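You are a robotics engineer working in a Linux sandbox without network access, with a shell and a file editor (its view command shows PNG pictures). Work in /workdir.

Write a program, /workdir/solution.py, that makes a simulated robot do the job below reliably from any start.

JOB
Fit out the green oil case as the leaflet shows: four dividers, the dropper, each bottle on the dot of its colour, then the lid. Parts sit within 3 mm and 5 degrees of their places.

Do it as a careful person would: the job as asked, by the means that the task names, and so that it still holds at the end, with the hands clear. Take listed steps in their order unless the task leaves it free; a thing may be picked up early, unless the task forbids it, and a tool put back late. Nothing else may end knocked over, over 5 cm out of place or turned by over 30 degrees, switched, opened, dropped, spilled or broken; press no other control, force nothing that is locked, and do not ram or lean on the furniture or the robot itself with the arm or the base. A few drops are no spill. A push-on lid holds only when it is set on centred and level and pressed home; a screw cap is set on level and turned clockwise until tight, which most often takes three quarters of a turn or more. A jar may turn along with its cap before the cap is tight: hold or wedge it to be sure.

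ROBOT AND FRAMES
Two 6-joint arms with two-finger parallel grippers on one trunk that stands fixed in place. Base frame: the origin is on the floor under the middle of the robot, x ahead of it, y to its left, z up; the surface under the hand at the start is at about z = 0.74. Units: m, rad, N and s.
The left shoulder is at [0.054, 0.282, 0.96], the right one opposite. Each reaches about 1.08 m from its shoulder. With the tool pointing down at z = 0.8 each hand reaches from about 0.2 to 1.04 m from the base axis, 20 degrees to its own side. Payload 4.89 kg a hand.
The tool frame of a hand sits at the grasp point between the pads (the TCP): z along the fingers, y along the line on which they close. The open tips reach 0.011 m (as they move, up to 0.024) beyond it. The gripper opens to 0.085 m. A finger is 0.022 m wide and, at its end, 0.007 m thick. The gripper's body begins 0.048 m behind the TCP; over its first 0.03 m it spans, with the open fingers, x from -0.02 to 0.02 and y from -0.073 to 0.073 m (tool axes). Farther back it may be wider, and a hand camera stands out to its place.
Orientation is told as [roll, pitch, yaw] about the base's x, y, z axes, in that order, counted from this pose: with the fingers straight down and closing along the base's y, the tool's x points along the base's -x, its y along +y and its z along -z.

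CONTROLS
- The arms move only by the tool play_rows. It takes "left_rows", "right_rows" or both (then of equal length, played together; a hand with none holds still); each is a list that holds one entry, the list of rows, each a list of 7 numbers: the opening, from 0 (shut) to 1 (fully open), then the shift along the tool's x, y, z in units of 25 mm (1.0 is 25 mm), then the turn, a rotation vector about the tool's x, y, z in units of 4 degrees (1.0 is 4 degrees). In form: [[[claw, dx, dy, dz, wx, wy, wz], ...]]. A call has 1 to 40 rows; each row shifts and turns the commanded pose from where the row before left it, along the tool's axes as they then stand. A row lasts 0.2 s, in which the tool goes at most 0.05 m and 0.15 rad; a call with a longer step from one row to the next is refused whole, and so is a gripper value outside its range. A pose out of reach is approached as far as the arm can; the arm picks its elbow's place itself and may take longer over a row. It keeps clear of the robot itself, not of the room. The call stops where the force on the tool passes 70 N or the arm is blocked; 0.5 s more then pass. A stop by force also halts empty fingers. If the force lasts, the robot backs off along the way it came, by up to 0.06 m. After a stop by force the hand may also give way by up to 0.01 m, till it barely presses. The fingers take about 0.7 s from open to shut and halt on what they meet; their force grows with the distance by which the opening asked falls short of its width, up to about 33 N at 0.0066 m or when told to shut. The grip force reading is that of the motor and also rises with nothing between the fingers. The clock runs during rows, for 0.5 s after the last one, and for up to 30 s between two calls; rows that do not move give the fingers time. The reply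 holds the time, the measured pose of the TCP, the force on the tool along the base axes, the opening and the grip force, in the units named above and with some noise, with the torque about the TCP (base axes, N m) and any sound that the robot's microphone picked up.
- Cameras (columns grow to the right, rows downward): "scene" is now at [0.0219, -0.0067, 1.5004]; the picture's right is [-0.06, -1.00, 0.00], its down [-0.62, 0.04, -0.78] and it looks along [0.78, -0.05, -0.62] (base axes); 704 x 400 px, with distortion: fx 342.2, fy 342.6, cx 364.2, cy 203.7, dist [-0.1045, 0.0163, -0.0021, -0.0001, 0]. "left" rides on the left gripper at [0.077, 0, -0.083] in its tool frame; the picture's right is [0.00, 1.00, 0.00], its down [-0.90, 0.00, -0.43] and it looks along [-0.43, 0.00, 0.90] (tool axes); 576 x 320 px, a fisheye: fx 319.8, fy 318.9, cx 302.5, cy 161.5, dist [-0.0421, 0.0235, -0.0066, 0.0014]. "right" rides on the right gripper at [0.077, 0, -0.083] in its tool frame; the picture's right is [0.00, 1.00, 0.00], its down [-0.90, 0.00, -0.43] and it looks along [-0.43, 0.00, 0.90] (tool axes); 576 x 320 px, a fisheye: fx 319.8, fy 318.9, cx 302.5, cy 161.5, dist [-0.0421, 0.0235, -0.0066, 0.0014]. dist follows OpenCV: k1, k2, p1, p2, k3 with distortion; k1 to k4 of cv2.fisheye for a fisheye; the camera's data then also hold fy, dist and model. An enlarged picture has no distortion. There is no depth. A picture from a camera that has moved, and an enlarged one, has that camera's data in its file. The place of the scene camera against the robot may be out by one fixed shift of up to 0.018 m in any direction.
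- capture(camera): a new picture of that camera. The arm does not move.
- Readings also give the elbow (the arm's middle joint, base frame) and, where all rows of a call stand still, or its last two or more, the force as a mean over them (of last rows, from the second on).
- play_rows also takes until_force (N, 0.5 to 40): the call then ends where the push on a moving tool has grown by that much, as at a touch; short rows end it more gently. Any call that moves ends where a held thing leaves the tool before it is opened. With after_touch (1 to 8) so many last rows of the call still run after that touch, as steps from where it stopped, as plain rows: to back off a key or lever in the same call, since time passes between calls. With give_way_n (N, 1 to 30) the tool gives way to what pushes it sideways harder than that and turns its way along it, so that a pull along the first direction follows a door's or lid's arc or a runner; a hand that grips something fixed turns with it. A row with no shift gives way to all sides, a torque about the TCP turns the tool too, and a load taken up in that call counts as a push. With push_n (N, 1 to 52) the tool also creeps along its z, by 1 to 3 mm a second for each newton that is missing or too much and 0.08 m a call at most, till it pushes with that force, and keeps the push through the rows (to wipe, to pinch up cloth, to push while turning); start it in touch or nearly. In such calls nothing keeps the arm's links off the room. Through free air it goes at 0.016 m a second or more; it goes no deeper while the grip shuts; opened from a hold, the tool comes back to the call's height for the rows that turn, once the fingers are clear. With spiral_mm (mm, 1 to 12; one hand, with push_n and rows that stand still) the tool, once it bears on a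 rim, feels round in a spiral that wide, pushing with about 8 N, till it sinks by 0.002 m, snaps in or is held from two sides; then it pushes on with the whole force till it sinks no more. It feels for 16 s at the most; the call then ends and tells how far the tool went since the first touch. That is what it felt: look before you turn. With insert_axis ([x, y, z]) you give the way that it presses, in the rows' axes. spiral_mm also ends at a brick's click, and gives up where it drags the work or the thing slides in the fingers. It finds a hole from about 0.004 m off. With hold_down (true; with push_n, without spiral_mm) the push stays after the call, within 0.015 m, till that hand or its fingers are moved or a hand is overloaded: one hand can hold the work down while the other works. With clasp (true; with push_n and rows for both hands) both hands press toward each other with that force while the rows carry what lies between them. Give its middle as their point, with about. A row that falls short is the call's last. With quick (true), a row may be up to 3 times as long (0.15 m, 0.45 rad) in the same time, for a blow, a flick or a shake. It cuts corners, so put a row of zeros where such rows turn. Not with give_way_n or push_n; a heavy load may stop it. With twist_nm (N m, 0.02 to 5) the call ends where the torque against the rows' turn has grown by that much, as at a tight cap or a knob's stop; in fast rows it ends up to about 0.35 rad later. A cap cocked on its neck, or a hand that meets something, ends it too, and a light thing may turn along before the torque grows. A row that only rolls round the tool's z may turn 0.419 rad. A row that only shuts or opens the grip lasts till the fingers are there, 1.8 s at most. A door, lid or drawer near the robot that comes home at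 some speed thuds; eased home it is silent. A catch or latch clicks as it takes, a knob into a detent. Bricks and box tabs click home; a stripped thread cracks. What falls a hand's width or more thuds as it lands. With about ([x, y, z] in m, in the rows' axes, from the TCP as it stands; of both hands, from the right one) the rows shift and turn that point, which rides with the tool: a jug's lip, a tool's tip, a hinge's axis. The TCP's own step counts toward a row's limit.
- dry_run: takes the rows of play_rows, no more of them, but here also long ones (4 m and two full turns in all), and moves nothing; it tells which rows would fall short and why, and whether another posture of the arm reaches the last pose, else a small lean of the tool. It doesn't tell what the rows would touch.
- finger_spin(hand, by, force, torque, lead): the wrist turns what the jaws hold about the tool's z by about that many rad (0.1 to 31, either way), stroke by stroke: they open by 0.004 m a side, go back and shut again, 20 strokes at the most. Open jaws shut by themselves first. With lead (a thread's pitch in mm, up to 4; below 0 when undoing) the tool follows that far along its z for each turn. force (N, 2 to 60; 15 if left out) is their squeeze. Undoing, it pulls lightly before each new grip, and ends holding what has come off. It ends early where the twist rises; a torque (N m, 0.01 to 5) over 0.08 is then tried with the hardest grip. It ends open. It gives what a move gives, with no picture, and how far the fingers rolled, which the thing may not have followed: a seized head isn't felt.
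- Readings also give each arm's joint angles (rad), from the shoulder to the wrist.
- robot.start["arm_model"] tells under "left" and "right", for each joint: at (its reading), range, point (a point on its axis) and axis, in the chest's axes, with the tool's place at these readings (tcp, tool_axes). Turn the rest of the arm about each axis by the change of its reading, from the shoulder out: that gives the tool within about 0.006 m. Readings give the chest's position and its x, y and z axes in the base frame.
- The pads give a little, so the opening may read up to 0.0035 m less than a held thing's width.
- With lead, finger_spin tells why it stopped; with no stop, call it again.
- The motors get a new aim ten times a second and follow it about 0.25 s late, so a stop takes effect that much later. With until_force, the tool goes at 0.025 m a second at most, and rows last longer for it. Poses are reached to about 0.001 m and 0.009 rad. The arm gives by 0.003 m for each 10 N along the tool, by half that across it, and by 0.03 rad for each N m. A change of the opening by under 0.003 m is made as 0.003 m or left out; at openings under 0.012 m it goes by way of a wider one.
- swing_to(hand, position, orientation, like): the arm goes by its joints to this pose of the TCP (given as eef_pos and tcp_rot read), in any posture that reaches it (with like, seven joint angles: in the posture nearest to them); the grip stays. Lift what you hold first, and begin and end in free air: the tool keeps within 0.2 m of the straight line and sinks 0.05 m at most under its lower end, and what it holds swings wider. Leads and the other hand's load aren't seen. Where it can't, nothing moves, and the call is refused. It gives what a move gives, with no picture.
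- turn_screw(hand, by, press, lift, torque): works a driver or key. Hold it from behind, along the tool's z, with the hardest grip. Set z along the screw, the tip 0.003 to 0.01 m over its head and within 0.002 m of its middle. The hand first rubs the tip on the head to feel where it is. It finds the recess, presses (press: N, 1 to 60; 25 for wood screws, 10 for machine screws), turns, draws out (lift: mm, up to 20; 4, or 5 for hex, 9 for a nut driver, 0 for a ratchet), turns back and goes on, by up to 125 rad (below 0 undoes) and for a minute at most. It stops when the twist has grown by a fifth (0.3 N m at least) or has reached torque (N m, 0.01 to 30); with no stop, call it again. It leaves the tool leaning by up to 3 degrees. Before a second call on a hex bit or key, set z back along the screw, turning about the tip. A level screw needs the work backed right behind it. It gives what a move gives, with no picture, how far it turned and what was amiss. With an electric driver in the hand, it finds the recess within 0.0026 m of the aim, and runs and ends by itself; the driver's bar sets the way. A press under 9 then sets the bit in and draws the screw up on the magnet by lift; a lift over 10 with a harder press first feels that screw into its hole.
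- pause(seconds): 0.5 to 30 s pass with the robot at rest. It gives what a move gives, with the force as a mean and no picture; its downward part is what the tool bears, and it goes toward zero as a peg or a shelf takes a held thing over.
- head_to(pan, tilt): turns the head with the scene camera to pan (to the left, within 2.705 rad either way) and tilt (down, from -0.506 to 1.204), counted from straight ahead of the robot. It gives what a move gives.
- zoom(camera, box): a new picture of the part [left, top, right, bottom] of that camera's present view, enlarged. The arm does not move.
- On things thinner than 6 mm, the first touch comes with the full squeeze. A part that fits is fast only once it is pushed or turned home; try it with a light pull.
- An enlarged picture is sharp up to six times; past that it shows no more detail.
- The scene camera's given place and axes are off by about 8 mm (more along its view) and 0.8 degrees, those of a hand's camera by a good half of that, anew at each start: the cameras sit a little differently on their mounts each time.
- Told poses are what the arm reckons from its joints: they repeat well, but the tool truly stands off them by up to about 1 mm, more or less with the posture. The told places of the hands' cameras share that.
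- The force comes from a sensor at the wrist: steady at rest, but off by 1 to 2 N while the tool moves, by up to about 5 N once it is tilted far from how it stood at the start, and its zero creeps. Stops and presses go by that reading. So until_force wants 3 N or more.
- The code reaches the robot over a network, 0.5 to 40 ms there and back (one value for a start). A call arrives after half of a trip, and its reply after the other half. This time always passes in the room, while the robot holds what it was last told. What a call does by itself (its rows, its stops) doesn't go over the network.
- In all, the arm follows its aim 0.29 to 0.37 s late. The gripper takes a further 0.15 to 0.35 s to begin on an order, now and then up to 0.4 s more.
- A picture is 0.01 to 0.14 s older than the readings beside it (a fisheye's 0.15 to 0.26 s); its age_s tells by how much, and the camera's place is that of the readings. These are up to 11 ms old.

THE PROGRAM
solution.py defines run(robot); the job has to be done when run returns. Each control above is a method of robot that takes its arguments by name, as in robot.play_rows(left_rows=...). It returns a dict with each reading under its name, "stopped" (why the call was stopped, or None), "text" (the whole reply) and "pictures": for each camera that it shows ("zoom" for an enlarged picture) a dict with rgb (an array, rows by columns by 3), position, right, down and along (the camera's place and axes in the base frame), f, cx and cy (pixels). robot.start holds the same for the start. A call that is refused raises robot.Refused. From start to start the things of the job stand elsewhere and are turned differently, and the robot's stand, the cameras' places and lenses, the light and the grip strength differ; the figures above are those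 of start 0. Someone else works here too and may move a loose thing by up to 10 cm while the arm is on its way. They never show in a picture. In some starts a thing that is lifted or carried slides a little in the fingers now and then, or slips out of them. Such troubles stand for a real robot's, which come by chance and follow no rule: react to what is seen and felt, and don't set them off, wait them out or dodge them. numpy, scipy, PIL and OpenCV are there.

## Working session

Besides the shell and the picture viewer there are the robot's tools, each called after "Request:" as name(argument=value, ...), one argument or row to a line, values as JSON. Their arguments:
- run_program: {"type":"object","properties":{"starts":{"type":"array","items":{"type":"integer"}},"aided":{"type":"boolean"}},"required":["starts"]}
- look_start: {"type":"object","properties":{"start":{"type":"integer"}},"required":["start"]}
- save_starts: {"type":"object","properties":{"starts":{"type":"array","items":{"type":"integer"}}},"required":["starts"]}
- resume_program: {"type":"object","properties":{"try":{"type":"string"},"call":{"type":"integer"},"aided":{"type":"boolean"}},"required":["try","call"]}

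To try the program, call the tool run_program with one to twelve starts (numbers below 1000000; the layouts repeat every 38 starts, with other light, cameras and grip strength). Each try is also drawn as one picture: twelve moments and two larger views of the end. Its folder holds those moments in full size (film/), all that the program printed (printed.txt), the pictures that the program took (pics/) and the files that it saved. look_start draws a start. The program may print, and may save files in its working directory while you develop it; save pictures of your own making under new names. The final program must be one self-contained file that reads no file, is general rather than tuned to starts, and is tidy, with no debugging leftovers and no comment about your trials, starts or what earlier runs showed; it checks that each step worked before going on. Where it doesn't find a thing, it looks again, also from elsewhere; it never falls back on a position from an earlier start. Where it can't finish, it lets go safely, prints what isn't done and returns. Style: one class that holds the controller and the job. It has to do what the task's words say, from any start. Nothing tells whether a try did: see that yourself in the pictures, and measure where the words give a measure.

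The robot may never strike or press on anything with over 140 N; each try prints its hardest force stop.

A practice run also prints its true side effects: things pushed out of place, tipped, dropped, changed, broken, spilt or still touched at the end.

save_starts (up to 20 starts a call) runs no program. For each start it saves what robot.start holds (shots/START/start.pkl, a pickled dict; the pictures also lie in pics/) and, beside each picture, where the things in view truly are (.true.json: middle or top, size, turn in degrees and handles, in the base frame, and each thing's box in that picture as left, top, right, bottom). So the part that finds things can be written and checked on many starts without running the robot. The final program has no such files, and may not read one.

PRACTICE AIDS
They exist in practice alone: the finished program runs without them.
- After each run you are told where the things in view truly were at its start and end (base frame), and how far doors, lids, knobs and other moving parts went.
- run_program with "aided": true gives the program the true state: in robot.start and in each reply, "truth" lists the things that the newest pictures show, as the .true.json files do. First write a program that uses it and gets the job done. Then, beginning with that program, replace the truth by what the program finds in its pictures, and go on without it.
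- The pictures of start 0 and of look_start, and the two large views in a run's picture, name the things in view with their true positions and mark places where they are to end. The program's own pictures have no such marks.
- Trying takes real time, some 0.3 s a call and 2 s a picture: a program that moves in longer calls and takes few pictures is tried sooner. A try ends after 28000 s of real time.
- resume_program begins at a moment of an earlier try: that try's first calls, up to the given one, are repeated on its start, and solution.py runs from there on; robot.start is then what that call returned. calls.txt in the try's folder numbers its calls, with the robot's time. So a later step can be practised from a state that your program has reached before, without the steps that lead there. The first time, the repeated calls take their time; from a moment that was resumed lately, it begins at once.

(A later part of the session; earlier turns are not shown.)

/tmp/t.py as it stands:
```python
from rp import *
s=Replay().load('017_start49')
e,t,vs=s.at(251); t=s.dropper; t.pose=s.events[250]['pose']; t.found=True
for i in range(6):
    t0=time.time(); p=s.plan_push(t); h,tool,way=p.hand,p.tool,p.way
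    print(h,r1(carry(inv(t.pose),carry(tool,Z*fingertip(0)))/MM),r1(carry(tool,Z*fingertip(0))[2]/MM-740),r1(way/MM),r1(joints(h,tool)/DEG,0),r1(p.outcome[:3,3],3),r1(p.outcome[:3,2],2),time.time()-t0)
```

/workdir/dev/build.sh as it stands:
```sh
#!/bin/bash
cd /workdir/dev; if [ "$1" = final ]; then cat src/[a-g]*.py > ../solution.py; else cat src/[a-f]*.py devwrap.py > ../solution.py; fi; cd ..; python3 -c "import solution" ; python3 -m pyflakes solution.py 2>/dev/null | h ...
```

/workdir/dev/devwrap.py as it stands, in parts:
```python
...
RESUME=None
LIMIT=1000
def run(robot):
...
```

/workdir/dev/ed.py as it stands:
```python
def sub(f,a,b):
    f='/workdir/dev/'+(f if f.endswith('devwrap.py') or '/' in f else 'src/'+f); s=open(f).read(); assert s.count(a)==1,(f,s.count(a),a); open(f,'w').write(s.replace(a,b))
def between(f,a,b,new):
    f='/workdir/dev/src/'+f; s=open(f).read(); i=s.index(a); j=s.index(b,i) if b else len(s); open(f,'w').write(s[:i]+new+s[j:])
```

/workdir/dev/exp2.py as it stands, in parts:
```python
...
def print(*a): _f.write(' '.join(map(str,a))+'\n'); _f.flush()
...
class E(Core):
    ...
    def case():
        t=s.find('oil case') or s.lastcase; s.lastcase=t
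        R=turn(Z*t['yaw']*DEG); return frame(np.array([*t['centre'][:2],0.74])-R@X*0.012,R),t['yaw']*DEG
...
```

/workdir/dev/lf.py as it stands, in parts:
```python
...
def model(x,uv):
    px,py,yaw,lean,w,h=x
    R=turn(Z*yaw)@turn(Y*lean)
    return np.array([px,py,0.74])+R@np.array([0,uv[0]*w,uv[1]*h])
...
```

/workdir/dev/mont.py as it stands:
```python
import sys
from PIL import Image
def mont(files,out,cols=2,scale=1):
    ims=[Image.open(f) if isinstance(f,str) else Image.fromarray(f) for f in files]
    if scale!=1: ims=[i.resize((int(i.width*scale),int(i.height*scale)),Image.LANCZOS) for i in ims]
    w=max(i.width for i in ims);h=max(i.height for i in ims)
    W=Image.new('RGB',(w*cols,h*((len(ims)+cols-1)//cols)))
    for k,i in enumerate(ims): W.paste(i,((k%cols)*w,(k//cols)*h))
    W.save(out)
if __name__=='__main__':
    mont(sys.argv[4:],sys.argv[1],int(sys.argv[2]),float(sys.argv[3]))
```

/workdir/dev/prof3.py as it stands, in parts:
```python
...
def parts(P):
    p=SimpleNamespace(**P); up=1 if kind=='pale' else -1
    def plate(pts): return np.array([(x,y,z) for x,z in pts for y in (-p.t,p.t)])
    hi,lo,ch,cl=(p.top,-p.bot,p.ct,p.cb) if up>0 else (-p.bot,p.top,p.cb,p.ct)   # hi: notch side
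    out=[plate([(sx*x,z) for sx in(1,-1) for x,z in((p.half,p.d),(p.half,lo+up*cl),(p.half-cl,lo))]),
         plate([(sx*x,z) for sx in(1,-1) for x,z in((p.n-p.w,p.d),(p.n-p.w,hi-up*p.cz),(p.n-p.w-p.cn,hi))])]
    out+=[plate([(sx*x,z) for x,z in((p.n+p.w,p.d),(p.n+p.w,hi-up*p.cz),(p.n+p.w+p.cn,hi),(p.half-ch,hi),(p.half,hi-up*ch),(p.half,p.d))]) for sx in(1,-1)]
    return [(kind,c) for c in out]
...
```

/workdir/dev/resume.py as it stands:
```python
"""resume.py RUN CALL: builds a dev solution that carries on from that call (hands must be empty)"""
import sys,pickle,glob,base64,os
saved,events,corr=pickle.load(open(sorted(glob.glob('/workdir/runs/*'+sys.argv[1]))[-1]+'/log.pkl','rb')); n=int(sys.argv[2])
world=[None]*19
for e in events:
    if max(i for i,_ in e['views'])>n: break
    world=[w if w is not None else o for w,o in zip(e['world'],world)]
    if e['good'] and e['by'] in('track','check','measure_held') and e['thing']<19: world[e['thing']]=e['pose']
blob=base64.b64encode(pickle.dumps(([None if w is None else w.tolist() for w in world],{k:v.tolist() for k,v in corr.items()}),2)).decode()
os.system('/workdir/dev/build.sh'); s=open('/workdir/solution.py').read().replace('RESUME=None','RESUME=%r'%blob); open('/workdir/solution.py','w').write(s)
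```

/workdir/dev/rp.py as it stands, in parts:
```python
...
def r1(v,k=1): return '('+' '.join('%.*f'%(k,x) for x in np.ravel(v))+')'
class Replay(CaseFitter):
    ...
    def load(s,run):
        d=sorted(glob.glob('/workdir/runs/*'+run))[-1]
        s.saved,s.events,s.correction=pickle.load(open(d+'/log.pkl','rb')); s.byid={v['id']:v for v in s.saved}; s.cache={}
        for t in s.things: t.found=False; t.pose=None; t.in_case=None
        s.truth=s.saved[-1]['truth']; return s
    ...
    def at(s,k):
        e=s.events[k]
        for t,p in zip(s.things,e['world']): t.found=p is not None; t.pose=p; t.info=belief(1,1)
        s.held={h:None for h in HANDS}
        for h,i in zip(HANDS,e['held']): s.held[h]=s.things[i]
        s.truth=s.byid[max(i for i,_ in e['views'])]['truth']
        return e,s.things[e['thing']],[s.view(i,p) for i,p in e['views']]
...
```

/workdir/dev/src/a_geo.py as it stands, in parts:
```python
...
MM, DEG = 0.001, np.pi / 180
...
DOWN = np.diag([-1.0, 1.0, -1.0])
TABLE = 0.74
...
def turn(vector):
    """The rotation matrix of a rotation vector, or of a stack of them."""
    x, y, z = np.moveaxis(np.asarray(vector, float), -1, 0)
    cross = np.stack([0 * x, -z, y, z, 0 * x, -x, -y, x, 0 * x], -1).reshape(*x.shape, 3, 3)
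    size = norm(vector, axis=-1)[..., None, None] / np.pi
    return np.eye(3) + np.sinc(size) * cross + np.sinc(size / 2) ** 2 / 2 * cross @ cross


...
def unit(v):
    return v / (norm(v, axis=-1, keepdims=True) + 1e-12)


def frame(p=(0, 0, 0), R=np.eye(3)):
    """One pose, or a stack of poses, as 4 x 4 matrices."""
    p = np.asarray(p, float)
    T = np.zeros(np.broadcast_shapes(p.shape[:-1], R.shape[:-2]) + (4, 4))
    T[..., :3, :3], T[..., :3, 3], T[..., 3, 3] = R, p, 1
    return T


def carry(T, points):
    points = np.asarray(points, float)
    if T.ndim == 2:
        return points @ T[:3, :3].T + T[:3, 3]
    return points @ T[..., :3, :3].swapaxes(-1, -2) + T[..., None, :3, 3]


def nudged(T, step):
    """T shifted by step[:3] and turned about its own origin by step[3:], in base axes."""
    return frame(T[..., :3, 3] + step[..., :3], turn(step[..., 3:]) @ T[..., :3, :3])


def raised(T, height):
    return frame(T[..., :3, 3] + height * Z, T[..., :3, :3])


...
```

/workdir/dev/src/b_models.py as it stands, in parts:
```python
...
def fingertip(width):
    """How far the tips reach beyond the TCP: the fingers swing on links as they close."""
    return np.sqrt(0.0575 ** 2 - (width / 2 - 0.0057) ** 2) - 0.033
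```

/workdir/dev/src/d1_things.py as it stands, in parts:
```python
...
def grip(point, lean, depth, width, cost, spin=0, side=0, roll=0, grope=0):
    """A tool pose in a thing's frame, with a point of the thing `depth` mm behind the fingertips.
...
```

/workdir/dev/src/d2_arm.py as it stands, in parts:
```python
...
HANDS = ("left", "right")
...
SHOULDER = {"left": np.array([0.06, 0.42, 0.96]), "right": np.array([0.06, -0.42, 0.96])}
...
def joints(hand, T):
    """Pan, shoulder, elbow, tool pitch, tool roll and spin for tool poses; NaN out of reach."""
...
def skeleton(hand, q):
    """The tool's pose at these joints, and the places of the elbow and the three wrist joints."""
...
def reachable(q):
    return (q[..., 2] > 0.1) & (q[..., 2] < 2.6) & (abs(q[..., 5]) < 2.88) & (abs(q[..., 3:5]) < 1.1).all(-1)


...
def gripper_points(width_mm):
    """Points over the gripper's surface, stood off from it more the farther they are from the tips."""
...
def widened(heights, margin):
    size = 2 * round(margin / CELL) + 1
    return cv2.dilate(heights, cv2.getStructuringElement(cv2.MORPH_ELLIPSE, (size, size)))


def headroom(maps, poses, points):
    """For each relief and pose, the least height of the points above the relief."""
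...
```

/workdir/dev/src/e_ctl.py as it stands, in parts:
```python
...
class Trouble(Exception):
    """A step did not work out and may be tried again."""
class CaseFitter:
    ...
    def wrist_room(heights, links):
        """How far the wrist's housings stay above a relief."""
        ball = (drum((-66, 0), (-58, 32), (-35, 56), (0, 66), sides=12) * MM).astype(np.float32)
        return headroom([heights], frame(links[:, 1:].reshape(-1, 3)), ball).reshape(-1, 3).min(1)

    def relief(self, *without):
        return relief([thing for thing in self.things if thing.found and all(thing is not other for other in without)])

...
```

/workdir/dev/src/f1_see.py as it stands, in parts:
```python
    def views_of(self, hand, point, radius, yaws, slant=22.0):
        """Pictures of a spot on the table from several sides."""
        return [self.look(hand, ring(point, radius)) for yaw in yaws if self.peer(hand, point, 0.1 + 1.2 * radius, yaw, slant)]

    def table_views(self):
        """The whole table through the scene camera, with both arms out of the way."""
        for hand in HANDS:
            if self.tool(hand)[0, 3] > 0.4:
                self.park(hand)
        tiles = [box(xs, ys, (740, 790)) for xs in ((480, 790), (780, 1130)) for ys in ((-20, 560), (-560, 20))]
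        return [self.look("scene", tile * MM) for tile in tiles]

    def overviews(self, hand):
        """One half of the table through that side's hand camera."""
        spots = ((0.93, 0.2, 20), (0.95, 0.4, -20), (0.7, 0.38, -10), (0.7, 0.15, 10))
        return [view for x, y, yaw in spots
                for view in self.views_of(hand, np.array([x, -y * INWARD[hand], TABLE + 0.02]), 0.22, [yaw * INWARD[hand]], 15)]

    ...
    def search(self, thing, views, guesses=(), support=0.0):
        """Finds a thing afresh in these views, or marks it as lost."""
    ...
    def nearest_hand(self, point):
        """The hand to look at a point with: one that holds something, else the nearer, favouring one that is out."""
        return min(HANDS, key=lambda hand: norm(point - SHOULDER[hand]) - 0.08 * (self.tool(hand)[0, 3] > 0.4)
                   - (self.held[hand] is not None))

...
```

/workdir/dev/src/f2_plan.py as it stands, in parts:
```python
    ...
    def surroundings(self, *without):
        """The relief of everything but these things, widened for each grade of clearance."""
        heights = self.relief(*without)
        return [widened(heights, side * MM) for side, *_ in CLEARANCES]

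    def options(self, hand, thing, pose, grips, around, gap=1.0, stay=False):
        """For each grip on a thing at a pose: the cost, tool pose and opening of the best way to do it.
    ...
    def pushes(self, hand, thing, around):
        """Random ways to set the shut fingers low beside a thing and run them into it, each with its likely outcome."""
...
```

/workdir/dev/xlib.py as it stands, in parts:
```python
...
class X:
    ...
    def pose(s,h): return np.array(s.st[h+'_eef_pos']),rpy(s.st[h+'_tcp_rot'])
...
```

```bash
cd /workdir; cut -c1-190 runs/019_start49/log.txt | head -70
```

```text
[0 t0 cpu2] bring_case 
[0 t0 cpu2] install dark divider
 [0 t0 cpu2] inspect dark divider
   search dark divider #10 ok s0.47 c1.00 n660 at(0.454 -0.040 0.762) err(-132.7 -73.0 1.2) !! tilt 9.3/0 dyaw 52.0
  [4 t367 cpu4] find dark divider
   search dark divider: none
   search dark divider: none
   search dark divider: none
   TROUBLE 30 the dark divider is nowhere to be seen
[30 t410 cpu13] install dark divider
 [30 t410 cpu13] inspect dark divider
  [30 t410 cpu13] find dark divider
   search dark divider #49 ok s0.46 c1.00 n692 at(0.454 0.103 0.763) err(-133.3 69.9 1.7) !! tilt 171.2/0 dyaw 51.7
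   search dark divider: none
   search dark divider: none
   TROUBLE 56 the dark divider is nowhere to be seen
[56 t453 cpu23] install dark divider
 [56 t453 cpu23] inspect dark divider
  [56 t453 cpu23] find dark divider
   search dark divider #73 ok s0.53 c1.00 n740 at(0.440 0.083 0.759) err(-147.0 50.4 -1.9) !! tilt 72.4/0 dyaw 52.3
   search dark divider #86 ok s0.70 c0.90 n592 at(0.609 -0.008 0.792) err(-0.3 -13.4 31.3) !! tilt 58.2/0 dyaw -4.1
   search dark divider #88 ok s0.49 c0.78 n740 at(0.615 -0.010 0.790) err(5.6 -15.2 29.5) !! tilt 74.0/0 dyaw -2.8
  [69 t478 cpu30] find dark divider
   search dark divider #106 ok s0.41 c1.00 n29 at(0.641 -0.005 0.750) err(31.8 -9.8 -11.3) !! tilt 98.5/0 dyaw -4.9
   search dark divider: none
   TROUBLE 91 the dark divider is nowhere to be seen
[91 t513 cpu38] install dark divider
 [91 t513 cpu38] inspect dark divider
  [91 t513 cpu38] find dark divider
   search dark divider #120 ok s0.95 c1.00 n168 at(0.585 0.046 0.761) err(-2.2 13.1 0.4) !! tilt 101.6/0 dyaw -5.4
   search dark divider #132 ok s0.78 c1.00 n546 at(0.592 0.035 0.757) err(4.9 2.3 -3.9) !! tilt 1.9/0 dyaw -0.1
   search dark divider #135 ok s0.74 c1.00 n382 at(0.583 0.034 0.759) err(-3.7 0.6 -1.7) !! tilt 9.6/0 dyaw -0.4
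   track case #145 ok s0.79 c0.97 n1449 at(0.605 0.010 0.764) err(-0.5 -0.2 -0.1) tilt 0.1/0 dyaw -0.4
 [117 t558 cpu46] plan dark divider
   move cost 43 seat
 [117 t558 cpu47] take dark divider 
   way right cost 35+30 open 13 lean -0 w 3 q (26 41 90 1 9 -12)
   track dark divider #146 ok s0.88 c1.00 n147 at(0.584 0.032 0.759) err(-3.2 -0.9 -2.0) !! tilt 5.2/0 dyaw -0.1
   align (0.6 0.2 0.0) (0.2 0.2 -0.1) x2 (0.7 0.3 -0.1) (-0.3 -0.4 -0.1)
 [126 t576 cpu47] seat right 
   track case #147 ok s0.79 c0.96 n655 at(0.605 0.011 0.764) err(-0.1 0.7 -0.1) tilt 0.2/0 dyaw -0.1
   held #149 s0.64 c0.97 n278 slip (0.2 -0.3 -0.5) (1.0 1.0 0.1) at(0.587 0.033 0.842) err(-2.6 -1.7 -1.7) !! tilt 1.5/1 dyaw -0.2
   align (-0.7 -0.3 0.0) (-0.1 -0.1 -0.1) x1 (-0.7 -0.3 0.0) (-0.1 -0.1 -0.1)
   touch 18.4 (0.7 -0.1 -0.3)
   TROUBLE 134 the dark divider came to a stop 18 mm above its seat
 [134 t587 cpu48] seat right 
   track case #153 ok s0.79 c0.96 n668 at(0.606 0.012 0.764) err(-0.5 0.6 -0.1) tilt 0.2/0 dyaw 0.5
   held #155 s0.67 c0.99 n276 slip (-2.4 0.2 -0.1) (0.1 -12.1 0.0) at(0.589 0.036 0.842) err(-1.5 -0.8 -2.8) !! tilt 12.0/12 dyaw -0.2
   track case #156 ok s0.82 c0.93 n630 at(0.606 0.012 0.764) err(-0.2 0.6 -0.1) tilt 0.3/0 dyaw 0.5
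   held #158 s0.71 c0.96 n276 slip (0.4 -0.2 -0.5) (-0.0 -0.7 -0.1) at(0.587 0.035 0.842) err(-2.1 -1.6 -1.8) !! tilt 0.4/0 dyaw -0.2
   align (-0.3 -0.2 0.0) (-0.6 0.1 0.2) x2 (0.4 0.4 0.3) (0.2 0.1 0.2)
   touch 19.8 (0.1 0.1 1.0)
   TROUBLE 146 the dark divider came to a stop 20 mm above its seat
 [146 t601 cpu49] seat right 
   track case #159 ok s0.82 c0.93 n615 at(0.606 0.012 0.764) err(-0.6 0.3 -0.1) tilt 0.3/0 dyaw 0.4
   held #161 s0.73 c0.99 n325 slip (-2.8 0.1 1.2) (-0.2 -12.2 0.1) at(0.589 0.037 0.839) err(-0.8 -0.3 -3.2) !! tilt 12.2/13 dyaw 0.0
   track case #162 ok s0.85 c0.95 n537 at(0.606 0.012 0.764) err(-0.7 0.4 -0.1) tilt 0.4/0 dyaw 0.3
   held #164 s0.79 c0.98 n261 slip (-0.3 -0.2 -2.0) (0.3 -1.2 -0.0) at(0.589 0.037 0.842) err(0.1 0.7 -0.7) tilt 1.6/1 dyaw 0.3
   align (0.2 0.1 0.0) (-0.2 -0.1 -0.1) x1 (0.2 0.1 0.0) (-0.2 -0.1 -0.1)
   touch -1.1 (-0.2 1.4 -0.1)
   track case #165 ok s0.84 c0.97 n1176 at(0.606 0.012 0.764) err(-0.6 -0.2 -0.1) tilt 0.3/0 dyaw 0.3
   check #166 dark divider SEATED s0.89 c0.89 n325 off (0.2 -0.4 -0.1) 0.1deg at(0.588 0.035 0.761) err(-0.0 0.2 -0.1) tilt 0.3/0 dyaw 0.3
END 161 620.7 ['dropper', 'teal bottle', 'blue bottle', 'purple bottle', 'orange bottle', 'yellow bottle', 'green bottle', 'white bottle', 'pink bottle', 'red bottle', 'lid']
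TRUE pa0.7 pa0.6 da0.6 da1.3 dr508.6(439.8 252.7 -38.0) te383.5(376.3 74.1 1.0) bl178.4(166.1 -64.8 -6.0) pu504.3(463.9 196.3 -24.0) or175.2(104.3 138.7 -24.0) ye282.2(186.7 210.2 -24.0) gr2
```

```bash
cd /workdir/dev; cat > /tmp/e.py <<'E'
from ed import *
between('f1_see.py','        thing.lost += 1\n        if thing.pose is not None','    def nearest_hand','''        thing.lost += 1
        seats = [self.case.pose @ thing.seat] if thing.seat is not None and self.case.found else []
        if thing.pose is not None and not any(pose is thing.pose for pose in thing.mirages[1:]):
            spot = np.r_[thing.pose[:2, 3], TABLE + 0.02]
            if self.search(thing, self.views_of(self.nearest_hand(spot), spot, 0.12 + thing.size, (-30, 30), 15), seats, 0.55):
                return
        views = self.table_views()
        if self.search(thing, views, seats, 0.6) and not thing.mirages[1:]:
            return
        if not self.search(thing, views + self.overviews("left") + self.overviews("right"), seats):
            raise Trouble(f"the {thing.name} is nowhere to be seen")

''')
E
./py /tmp/e.py; sed -i 's/^LIMIT=1000/LIMIT=110/' devwrap.py; ./py resume.py 017_start49 183; sed -i 's/^LIMIT=110/LIMIT=1000/' devwrap.py
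```

```text
1835 solution.py
```

Request:
resume_program(
  try="017_start49",
  call=183,
  aided=true,
)

```text
start 49: the program ran to its end; ended at 579 s after 86 calls; force stops 0; side effects: none; picture: runs/020_start49/film.png
truly, at the start (base frame, m): oil case middle [0.872, 0.13, 0.764], turned -52.0 degrees; pale divider middle [0.781, 0.407, 0.763], turned -90.0 degrees; dark divider middle [0.835, 0.407, 0.763], turned -90.0 degrees; pale divider middle [0.754, 0.407, 0.763], turned -90.0 degrees; dark divider middle [0.808, 0.407, 0.763], turned -90.0 degrees; glass dropper middle [1.108, -0.233, 0.748], turned -149.0 degrees; lavender bottle middle [1.046, -0.178, 0.752], turned 87.0 degrees; eucalyptus bottle middle [0.68, -0.126, 0.77], turned 25.0 degrees; tea tree bottle middle [0.939, -0.239, 0.777], turned 120.0 degrees; peppermint bottle middle [0.751, -0.191, 0.777], turned 44.0 degrees; lemon bottle middle [0.88, -0.001, 0.752], turned 175.0 degrees; mandarin bottle middle [0.795, -0.007, 0.752], turned -1.0 degrees; clove bottle middle [0.695, -0.29, 0.752], turned -93.0 degrees; geranium bottle middle [0.945, -0.085, 0.777], turned -104.0 degrees; frankincense bottle middle [0.908, -0.163, 0.777], turned 38.0 degrees; oil case lid middle [0.944, 0.439, 0.78], turned 169.0 degrees
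truly, at the end (base frame, m): oil case middle [0.606, 0.01, 0.764], turned -52.0 degrees; pale divider middle [0.583, 0.007, 0.761], turned 128.0 degrees; dark divider middle [0.587, 0.033, 0.761], turned 38.0 degrees; pale divider middle [0.614, 0.031, 0.761], turned 128.0 degrees; dark divider middle [0.609, 0.005, 0.761], turned -142.0 degrees; glass dropper middle [1.118, -0.159, 0.748], turned 36.0 degrees; lavender bottle middle [1.046, -0.178, 0.752], turned 87.0 degrees; eucalyptus bottle middle [0.68, -0.126, 0.77], turned 25.0 degrees; tea tree bottle middle [0.939, -0.239, 0.777], turned 120.0 degrees; peppermint bottle middle [0.751, -0.191, 0.777], turned 44.0 degrees; lemon bottle middle [0.88, -0.001, 0.752], turned 175.0 degrees; mandarin bottle middle [0.795, -0.007, 0.752], turned -1.0 degrees; clove bottle middle [0.695, -0.29, 0.752], turned -93.0 degrees; geranium bottle middle [0.945, -0.085, 0.777], turned -104.0 degrees; frankincense bottle middle [0.908, -0.163, 0.777], turned 38.0 degrees; oil case lid middle [0.587, 0.271, 0.772], turned 150.0 degrees
Not in place: dropper, teal bottle, blue bottle, purple bottle, orange bottle, yellow bottle, green bottle, white bottle, pink bottle, red bottle, lid. Last trouble: there is no way to take the dropper.
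```

```bash
cd /workdir; cut -c1-170 runs/020_start49/log.txt | grep -v 'track' | head -70
```

```text
[0 t0 cpu2] bring_case 
[0 t0 cpu2] install dropper
 [0 t0 cpu2] inspect dropper
   search dropper #0 ok s0.71 c0.98 n347 at(1.107 -0.233 0.748) err(-0.5 0.5 -0.1) tilt 2.1/163
 [5 t373 cpu3] plan dropper
 [5 t373 cpu3] obstacle dropper 
  [5 t373 cpu3] plan dropper purple bottle
 [5 t373 cpu3] push dropper
[9 t387 cpu4] install dropper
 [9 t387 cpu4] inspect dropper
   search dropper #7 ok s0.67 c0.96 n294 at(1.096 -0.185 0.748) err(0.3 1.1 -0.1) tilt 1.2/153
 [13 t393 cpu7] plan dropper
 [13 t393 cpu7] obstacle dropper 
  [13 t393 cpu7] plan dropper purple bottle
 [13 t393 cpu7] push dropper
[17 t409 cpu8] install dropper
 [17 t409 cpu8] inspect dropper
   search dropper #20 ok s0.69 c0.98 n337 at(1.100 -0.170 0.748) err(-0.2 0.3 -0.0) tilt 0.6/99
 [21 t418 cpu10] plan dropper
 [21 t418 cpu10] obstacle dropper 
  [21 t418 cpu10] plan dropper purple bottle
 [21 t418 cpu10] push dropper
[25 t432 cpu11] install dropper
 [25 t432 cpu11] inspect dropper
   search dropper #38 ok s0.75 c0.98 n339 at(1.110 -0.160 0.748) err(0.4 0.6 -0.1) tilt 1.8/12
 [29 t442 cpu13] plan dropper
 [29 t442 cpu14] obstacle dropper 
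  [29 t442 cpu14] plan dropper purple bottle
 [29 t442 cpu14] push dropper
[33 t459 cpu14] install dropper
 [33 t459 cpu14] inspect dropper
   search dropper #43 ok s0.77 c0.98 n337 at(1.111 -0.160 0.748) err(-0.1 0.6 -0.1) tilt 0.6/9
   search dropper #62 ok s0.71 c0.98 n341 at(1.111 -0.160 0.748) err(-0.2 0.9 -0.1) tilt 2.2/9
 [41 t476 cpu18] plan dropper
 [41 t476 cpu18] obstacle dropper 
  [41 t476 cpu18] plan dropper purple bottle
 [41 t476 cpu19] push dropper
   TROUBLE 41 there is no way to take the dropper
[41 t476 cpu19] install dropper
 [41 t476 cpu19] inspect dropper
   search dropper #67 ok s0.70 c0.97 n341 at(1.111 -0.160 0.748) err(0.0 0.8 -0.1) tilt 1.7/9
 [45 t483 cpu21] plan dropper
 [45 t483 cpu21] obstacle dropper 
  [45 t483 cpu21] plan dropper purple bottle
 [45 t483 cpu21] push dropper
[49 t500 cpu21] install dropper
 [49 t500 cpu21] inspect dropper
   search dropper #79 ok s0.73 c0.98 n342 at(1.119 -0.158 0.748) err(0.8 1.0 -0.1) tilt 1.5/27
 [53 t508 cpu24] plan dropper
 [53 t508 cpu24] obstacle dropper 
  [53 t508 cpu24] plan dropper purple bottle
 [53 t508 cpu24] push dropper
   TROUBLE 53 there is no way to take the dropper
[53 t508 cpu24] install dropper
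 [53 t508 cpu24] inspect dropper
   search dropper #92 ok s0.75 c0.98 n313 at(1.117 -0.159 0.748) err(-0.6 0.4 -0.0) tilt 0.1/27
 [57 t518 cpu26] plan dropper
 [57 t518 cpu27] obstacle dropper 
  [57 t518 cpu27] plan dropper purple bottle
 [57 t518 cpu27] push dropper
   TROUBLE 57 there is no way to take the dropper
[57 t518 cpu27] install dropper
 [57 t518 cpu27] inspect dropper
   search dropper #103 ok s0.75 c0.98 n331 at(1.118 -0.158 0.748) err(0.2 0.8 -0.1) tilt 1.5/27
 [61 t527 cpu29] plan dropper
 [61 t527 cpu29] obstacle dropper 
  [61 t527 cpu29] plan dropper purple bottle
 [61 t527 cpu29] push dropper
   TROUBLE 61 there is no way to take the dropper
[61 t527 cpu29] install dropper
```

```bash
cd /workdir/dev; cat > /tmp/e.py <<'E'
from ed import *
between('f2_plan.py','    def pushes(',None,'''    def pushes(self, hand, thing, around, spread):
        """Ways to set the shut fingers low beside a thing and run them into it, each with its likely outcome.

        They are drawn at random, within `spread` of the direction to the arm's shoulder.
        """
        own, hull, count = relief([thing]), gripper_points(0)[::2], 20000
        course, heading, lean, spin, gap = self.rng.uniform((-spread, -0.4, 0, -3, 0.2), (spread, 0.4, 1.1, 3, 0.6), (count, 5)).T[..., None]
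        ahead = np.arctan2(*(thing.pose[:3, 3] - SHOULDER[hand])[1::-1])
        ways, R = turn(Z * (ahead + course)) @ (-0.055 * X), turn(Z * (ahead + heading)) @ turn(-Y * lean) @ turn(Z * spin) @ DOWN
        spots = carry(thing.pose, self.rng.choice(thing.model.corners, (count, 2)).mean(1)) * (1, 1, 0) + TABLE * Z
        tools = frame(spots - gap * ways - R[..., 2] * fingertip(0), R)
        some = np.flatnonzero(reachable(joints(hand, tools)) & reachable(joints(hand, frame(ways) @ tools)))[:1000]
        paths = np.array([frame(ways[some] * share) @ tools[some] for share in (0, 0.2, 0.4, 0.6, 0.8, 1)])
        paths = raised(paths, MM - np.min([headroom([around[2]], poses, hull)[0] for poses in paths], 0)[:, None])
        bite = np.mean([headroom([own], poses, hull[hull[:, 2] > 0])[0] < -2 * MM for poses in paths[1:]], 0)
        q = joints(hand, paths[0])
        fit = reachable(q) & reachable(joints(hand, raised(paths[0], 0.04))) & (bite > 0.3)
        fit &= headroom([widened(own, 3 * MM)], paths[0], hull)[0] > 0
        fit[fit] = self.wrist_room(around[0], skeleton(hand, q[fit])[1]) > 0.01
        for k, tool in zip(some[fit][:20], paths[0, fit]):
            step, inertia = ways[k] * (1 - gap[k]), thing.size ** 2 / 3
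            arm = np.cross(spots[k] - thing.pose[:3, 3], unit(step))[2]
            yield SimpleNamespace(hand=hand, tool=tool, way=ways[k],
                                  outcome=nudged(thing.pose, np.r_[step * inertia, 0, 0, arm * norm(step)] / (inertia + arm ** 2)))

    def plan_push(self, thing):
        """The push that most likely lets a thing be gripped, or else brings it toward the front."""
        around, body = self.surroundings(thing), thing.model.points[:400]
        sunk = min(headroom(around[-1:], thing.pose[None], body)[0, 0], 0) - MM

        def cost(push):
            takes = [way.cost + way.grip.cost for way in self.options(push.hand, thing, push.outcome, thing.grips, around)]
            blocked = headroom(around[-1:], push.outcome[None], body)[0, 0] < sunk
            return min(*takes, 400) + 400 * blocked + 3000 * norm(push.outcome[:2, 3] - (0.62, 0))

        spreads = (0.7,) if thing.pose[0, 3] > 1.03 else (0.7, np.pi)
        push = min((push for hand, spread in product(HANDS, spreads) for push in self.pushes(hand, thing, around, spread)),
                   key=cost, default=None)
        if push is None:
            raise Trouble(f"there is no way to take the {thing.name}")
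        return push
''')
E
./py /tmp/e.py; ./py /tmp/t.py
```

```text
Traceback (most recent call last):
  File "/tmp/t.py", line 5, in <module>
    t0=time.time(); p=s.plan_push(t); h,tool,way=p.hand,p.tool,p.way
                      ~~~~~~~~~~~^^^
  File "src", line 1417, in plan_push
rp.Trouble: there is no way to take the dropper
```

```bash
cd /workdir/dev; sed -i 's/^for i in range(6)/s.parts[7].found=False; print(s.parts[7].name)\nfor i in range(6)/' /tmp/t.py; ./py /tmp/t.py
```

```text
purple bottleTraceback (most recent call last):
  File "/tmp/t.py", line 6, in <module>
    t0=time.time(); p=s.plan_push(t); h,tool,way=p.hand,p.tool,p.way
                      ~~~~~~~~~~~^^^
  File "src", line 1417, in plan_push
rp.Trouble: there is no way to take the dropper
```

```bash
cd /workdir/dev; cat > /tmp/t2.py <<'E'
from rp import *
s=Replay().load('017_start49')
e,t,vs=s.at(251); t=s.dropper; t.pose=s.events[250]['pose']; t.found=True
s.parts[7].found=False
self=s; thing=t; hand='right'; around=s.surroundings(t); spread=0.7
own, hull, count = relief([thing]), gripper_points(0)[::2], 100000
course, heading, lean, spin, gap = self.rng.uniform((-spread, -0.4, 0, -3, 0.2), (spread, 0.4, 1.1, 3, 0.6), (count, 5)).T[..., None]
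ahead = np.arctan2(*(thing.pose[:3, 3] - SHOULDER[hand])[1::-1])
ways, R = turn(Z * (ahead + course)) @ (-0.055 * X), turn(Z * (ahead + heading)) @ turn(-Y * lean) @ turn(Z * spin) @ DOWN
spots = carry(thing.pose, self.rng.choice(thing.model.corners, (count, 2)).mean(1)) * (1, 1, 0) + TABLE * Z
tools = frame(spots - gap * ways - R[..., 2] * fingertip(0), R)
some = np.flatnonzero(reachable(joints(hand, tools)) & reachable(joints(hand, frame(ways) @ tools)))
print(len(some)); some=some[:3000]
paths = np.array([frame(ways[some] * share) @ tools[some] for share in (0, 0.2, 0.4, 0.6, 0.8, 1)])
lift=MM - np.min([headroom([around[2]], poses, hull)[0] for poses in paths], 0)
lift0=MM - np.min([headroom([around[2]*0], poses, hull)[0] for poses in paths], 0)
paths = raised(paths, lift[:, None])
bite = np.mean([headroom([own], poses, hull[hull[:, 2] > 0])[0] < -2 * MM for poses in paths[1:]], 0)
q = joints(hand, paths[0])
print(np.percentile(lift,[0,5,25,50])/MM,np.percentile(lift0,[0,5,25,50])/MM, np.percentile(lean[some]/DEG,[0,5,25,50]))
print(reachable(q).sum(), reachable(joints(hand, raised(paths[0], 0.04))).sum(), (bite>0.3).sum(), (headroom([widened(own, 3 * MM)], paths[0], hull)[0] > 0).sum())
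for i in np.argsort(lift)[:15]: print(r1(lift[i]/MM),r1(lift0[i]/MM),r1(q[i]/DEG,0),bite[i],r1(gap[some[i]]*55),r1(headroom([widened(own, 3 * MM)], paths[0,i][None], hull)[0]/MM))
E
./py /tmp/t2.py
```

```text
15049
[ 5.87393141 11.19458473 38.46923804 53.57403851] [ 5.65255976  7.14041686  9.09663534 10.41231847] [36.26155945 42.70468036 49.05290198 53.99526281]
3000 3000 144 2715
(5.9) (5.9) (-0 90 11 -36 20 63) 0.4 (17.3) (-12.5)
(6.2) (6.2) (1 90 13 -42 11 81) 0.4 (11.2) (-13.9)
(6.3) (6.3) (-1 91 13 -43 19 69) 0.4 (12.4) (-13.8)
(6.4) (6.4) (2 90 10 -39 12 69) 0.4 (15.0) (-11.0)
(7.1) (7.1) (1 92 14 -50 8 88) 0.2 (11.9) (-11.4)
(7.1) (7.1) (-1 91 12 -41 21 -102) 0.4 (14.2) (-14.3)
(7.2) (7.2) (-3 94 9 -46 26 -107) 0.4 (17.5) (-13.4)
(7.4) (7.4) (5 90 12 -43 -3 -103) 0.4 (21.7) (-10.9)
(7.4) (7.4) (-1 92 8 -41 17 -93) 0.4 (13.0) (-12.8)
(7.4) (7.4) (-0 91 11 -43 16 -119) 0.4 (12.3) (-12.9)
(7.4) (7.4) (1 93 10 -48 6 -105) 0.4 (14.5) (-12.8)
(7.5) (7.5) (-1 91 14 -46 25 -121) 0.6 (26.4) (-9.8)
(7.6) (7.6) (-2 93 11 -46 24 -122) 0.4 (13.0) (-13.7)
(7.7) (7.7) (-1 92 12 -45 25 77) 0.4 (24.2) (-10.7)
(7.7) (7.7) (1 90 15 -47 13 -115) 0.4 (19.0) (-12.3)
```

```bash
cd /workdir/dev; cat > /tmp/e.py <<'E'
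from ed import *
between('f2_plan.py','        paths = raised(paths, MM - np.min','            arm = np.cross','''        room = [headroom([own], paths[0], hull)[0]] + [headroom([around[2]], poses, hull)[0] for poses in paths]
        paths = raised(paths, MM - np.min(room, 0)[:, None])
        bite = -np.min([headroom([own], poses, hull[hull[:, 2] > 0.005])[0] for poses in paths], 0)
        q = joints(hand, paths[0])
        bite *= reachable(q) & reachable(joints(hand, raised(paths[0], 0.04)))
        bite *= self.wrist_room(around[0], skeleton(hand, np.nan_to_num(q))[1]) > 0.01
        for i in np.argsort(-np.minimum(bite, 8 * MM))[:min(20, np.sum(bite > 1.5 * MM))]:
            k, tool = some[i], paths[0, i]
            step, inertia = ways[k] * (1 - gap[k]) * min(1, bite[i] / (8 * MM)), thing.size ** 2 / 3
''')
sub('f2_plan.py','(-spread, -0.4, 0, -3, 0.2), (spread, 0.4, 1.1, 3, 0.6)','(-spread, -0.4, 0, -3, 0.1), (spread, 0.4, 1.1, 3, 0.6)')
E
./py /tmp/e.py; ./py /tmp/t.py;  sed -i 's/s.parts\[7\].found=False; //' /tmp/t.py; ./py /tmp/t.py
```

```text
purple bottle
right (-23.5 6.4 24.6) (13.7) (-46.7 -29.1 0.0) (4 91 11 -46 1 -158) (1.093 -0.242 0.748) (-0.89 0.46 0.01) 0.7569975852966309
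right (-24.8 5.6 28.4) (12.9) (-49.1 -24.7 0.0) (6 93 13 -52 -6 149) (1.095 -0.239 0.748) (-0.89 0.45 0.01) 0.6078171730041504
right (-19.2 7.4 25.0) (14.9) (-52.2 -17.5 0.0) (5 89 18 -49 -1 164) (1.092 -0.238 0.748) (-0.92 0.40 0.01) 0.6681191921234131
right (-22.0 7.3 34.9) (14.9) (-37.1 -40.6 0.0) (5 88 19 -48 1 153) (1.097 -0.245 0.748) (-0.90 0.44 0.01) 0.6563816070556641
right (-10.6 13.4 -3.8) (20.7) (-53.0 -14.7 0.0) (-4 92 15 -51 29 -154) (1.095 -0.236 0.748) (-0.50 0.87 0.01) 0.5606403350830078
right (-18.0 8.1 34.9) (15.7) (-39.7 -38.1 0.0) (3 86 23 -48 6 159) (1.096 -0.243 0.748) (-0.91 0.41 0.01) 0.6693933010101318
purple bottle
right (-23.5 6.4 24.6) (13.7) (-46.7 -29.1 0.0) (4 91 11 -46 1 -158) (1.093 -0.242 0.748) (-0.89 0.46 0.01) 0.737755537033081
right (-18.4 10.3 3.9) (17.5) (-54.8 -4.4 0.0) (3 91 15 -50 2 161) (1.086 -0.234 0.748) (-0.77 0.64 0.01) 0.50691819190979
right (-23.0 5.2 24.7) (12.5) (-51.7 -18.7 0.0) (4 92 10 -45 3 143) (1.094 -0.238 0.748) (-0.89 0.46 0.01) 0.6659500598907471
right (-12.4 12.2 -4.1) (19.5) (-54.9 2.4 0.0) (-3 92 16 -52 26 -154) (1.077 -0.231 0.748) (-0.63 0.78 0.01) 0.6615841388702393
right (-10.6 13.4 -3.8) (20.7) (-53.0 -14.7 0.0) (-4 92 15 -51 29 -154) (1.095 -0.236 0.748) (-0.50 0.87 0.01) 0.5547089576721191
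right (-13.1 14.6 -5.3) (21.8) (-54.4 8.0 0.0) (4 91 15 -53 -6 149) (1.085 -0.229 0.748) (-0.62 0.79 0.01) 0.5851314067840576
```

```bash
cd /workdir/dev; sed -i 's/^LIMIT=1000/LIMIT=70/' devwrap.py; ./py resume.py 017_start49 183; sed -i 's/^LIMIT=70/LIMIT=1000/' devwrap.py
```

```text
1841 solution.py
```

Request:
resume_program(
  try="017_start49",
  call=183,
  aided=true,
)

```text
start 49: the program ran to its end; ended at 512 s after 79 calls; force stops 0; side effects: none; picture: runs/021_start49/film.png
truly, at the start (base frame, m): oil case middle [0.872, 0.13, 0.764], turned -52.0 degrees; pale divider middle [0.781, 0.407, 0.763], turned -90.0 degrees; dark divider middle [0.835, 0.407, 0.763], turned -90.0 degrees; pale divider middle [0.754, 0.407, 0.763], turned -90.0 degrees; dark divider middle [0.808, 0.407, 0.763], turned -90.0 degrees; glass dropper middle [1.108, -0.233, 0.748], turned -149.0 degrees; lavender bottle middle [1.046, -0.178, 0.752], turned 87.0 degrees; eucalyptus bottle middle [0.68, -0.126, 0.77], turned 25.0 degrees; tea tree bottle middle [0.939, -0.239, 0.777], turned 120.0 degrees; peppermint bottle middle [0.751, -0.191, 0.777], turned 44.0 degrees; lemon bottle middle [0.88, -0.001, 0.752], turned 175.0 degrees; mandarin bottle middle [0.795, -0.007, 0.752], turned -1.0 degrees; clove bottle middle [0.695, -0.29, 0.752], turned -93.0 degrees; geranium bottle middle [0.945, -0.085, 0.777], turned -104.0 degrees; frankincense bottle middle [0.908, -0.163, 0.777], turned 38.0 degrees; oil case lid middle [0.944, 0.439, 0.78], turned 169.0 degrees
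truly, at the end (base frame, m): oil case middle [0.606, 0.01, 0.764], turned -52.0 degrees; pale divider middle [0.583, 0.007, 0.761], turned 128.0 degrees; dark divider middle [0.588, 0.033, 0.761], turned 38.0 degrees; pale divider middle [0.614, 0.031, 0.761], turned 128.0 degrees; dark divider middle [0.609, 0.005, 0.761], turned -142.0 degrees; glass dropper middle [0.642, -0.035, 0.786], turned 128.0 degrees; lavender bottle middle [1.046, -0.178, 0.752], turned 87.0 degrees; eucalyptus bottle middle [0.68, -0.126, 0.77], turned 25.0 degrees; tea tree bottle middle [0.589, -0.225, 0.77], turned 117.0 degrees; peppermint bottle middle [0.739, -0.184, 0.777], turned 41.0 degrees; lemon bottle middle [0.88, -0.001, 0.752], turned 175.0 degrees; mandarin bottle middle [0.795, -0.007, 0.752], turned -1.0 degrees; clove bottle middle [0.689, -0.291, 0.753], turned -85.0 degrees; geranium bottle middle [0.938, -0.087, 0.777], turned -107.0 degrees; frankincense bottle middle [0.897, -0.163, 0.777], turned 35.0 degrees; oil case lid middle [0.587, 0.271, 0.772], turned 150.0 degrees
Not in place: teal bottle, blue bottle, purple bottle, orange bottle, yellow bottle, green bottle, white bottle, pink bottle, red bottle, lid. Last trouble: None.
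```

```bash
cd /workdir; cut -c1-170 runs/021_start49/log.txt | grep -vE 'track|plan|obstacle|inspect' | head -50
```

```text
[0 t0 cpu2] bring_case 
[0 t0 cpu2] install dropper
   search dropper #1 ok s0.71 c0.98 n349 at(1.107 -0.233 0.748) err(-0.7 0.4 -0.1) tilt 2.0/163
 [5 t374 cpu4] push dropper
[9 t385 cpu5] install dropper
   search dropper #12 ok s0.71 c0.99 n346 at(1.045 -0.276 0.748) err(0.1 1.0 0.2) tilt 0.2/103
   search dropper #18 ok s0.70 c0.98 n344 at(1.045 -0.276 0.748) err(0.5 1.3 -0.0) tilt 1.7/103
   search teal bottle #29 ok s0.78 c0.79 n405 at(0.939 -0.239 0.776) err(0.2 0.3 -0.7) tilt 0.3/0
   move cost 10 to(0.588 -0.225 0.769) tilt 0
 [21 t409 cpu12] take teal bottle 
   way right cost 7+30 open 38 lean -0 w 20 q (3 69 28 -0 -0 -2)
   align (-0.8 -1.0 0.0) (0.3 0.1 0.0) x2 (0.3 0.2 0.4) (-0.2 0.2 -0.1)
 [30 t426 cpu13] leave right 
   touch -0.9 (0.5 0.2 -0.5)
[34 t437 cpu13] install dropper
   search dropper #42 ok s0.69 c1.00 n326 at(1.045 -0.276 0.748) err(0.3 0.7 -0.0) tilt 0.6/103
 [38 t444 cpu15] push dropper
[42 t456 cpu16] install dropper
   search dropper #52 ok s0.65 c0.99 n307 at(0.987 -0.303 0.748) err(0.5 0.2 -0.1) tilt 1.2/117
   search dropper #60 ok s0.66 c0.99 n320 at(0.987 -0.303 0.748) err(0.0 -0.3 0.1) tilt 0.4/117
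   move cost 330 seat
 [50 t471 cpu21] take dropper 
   way right cost 232+45 open 21 lean -120 w 16 q (-9 79 20 2 31 -101)
   align (0.4 -1.6 0.0) (-0.2 -1.1 -0.2) x2 (-0.5 -0.7 -0.1) (0.3 -0.0 0.4)
 [59 t489 cpu21] seat right 
   held #72 s0.76 c0.93 n208 slip (-0.1 1.2 0.4) (0.4 -0.1 3.8) at(0.641 -0.033 0.866) err(-0.6 -0.4 -0.2) tilt 0.1/117
   held #75 s0.77 c0.93 n209 slip (-0.0 0.3 -0.2) (0.1 0.0 0.0) at(0.642 -0.034 0.866) err(-1.0 0.1 -0.3) tilt 0.1/119
   align (1.2 1.0 0.0) (0.1 0.1 -0.1) x2 (-0.1 -0.2 -0.1) (0.1 0.1 -0.1)
   touch -0.4 (0.9 -1.2 1.2)
   check #77 dropper SEATED s0.80 c0.98 n211 off (0.2 -0.1 0.0) 0.2deg at(0.642 -0.035 0.786) err(-0.3 -0.0 0.0) tilt 0.0/117
END 75 511.6 ['teal bottle', 'blue bottle', 'purple bottle', 'orange bottle', 'yellow bottle', 'green bottle', 'white bottle', 'pink bottle', 'red bottle', 'lid']
TRUE pa0.9 pa0.2 da0.7 da0.8 dr0.7 te249.0(150.7 -198.1 -6.0) bl177.3(164.7 -65.4 -6.0) pu505.1(467.0 191.0 -24.0) or175.9(105.8 138.5 -24.0) ye283.1(189.4 209.1 -24.0) g
```

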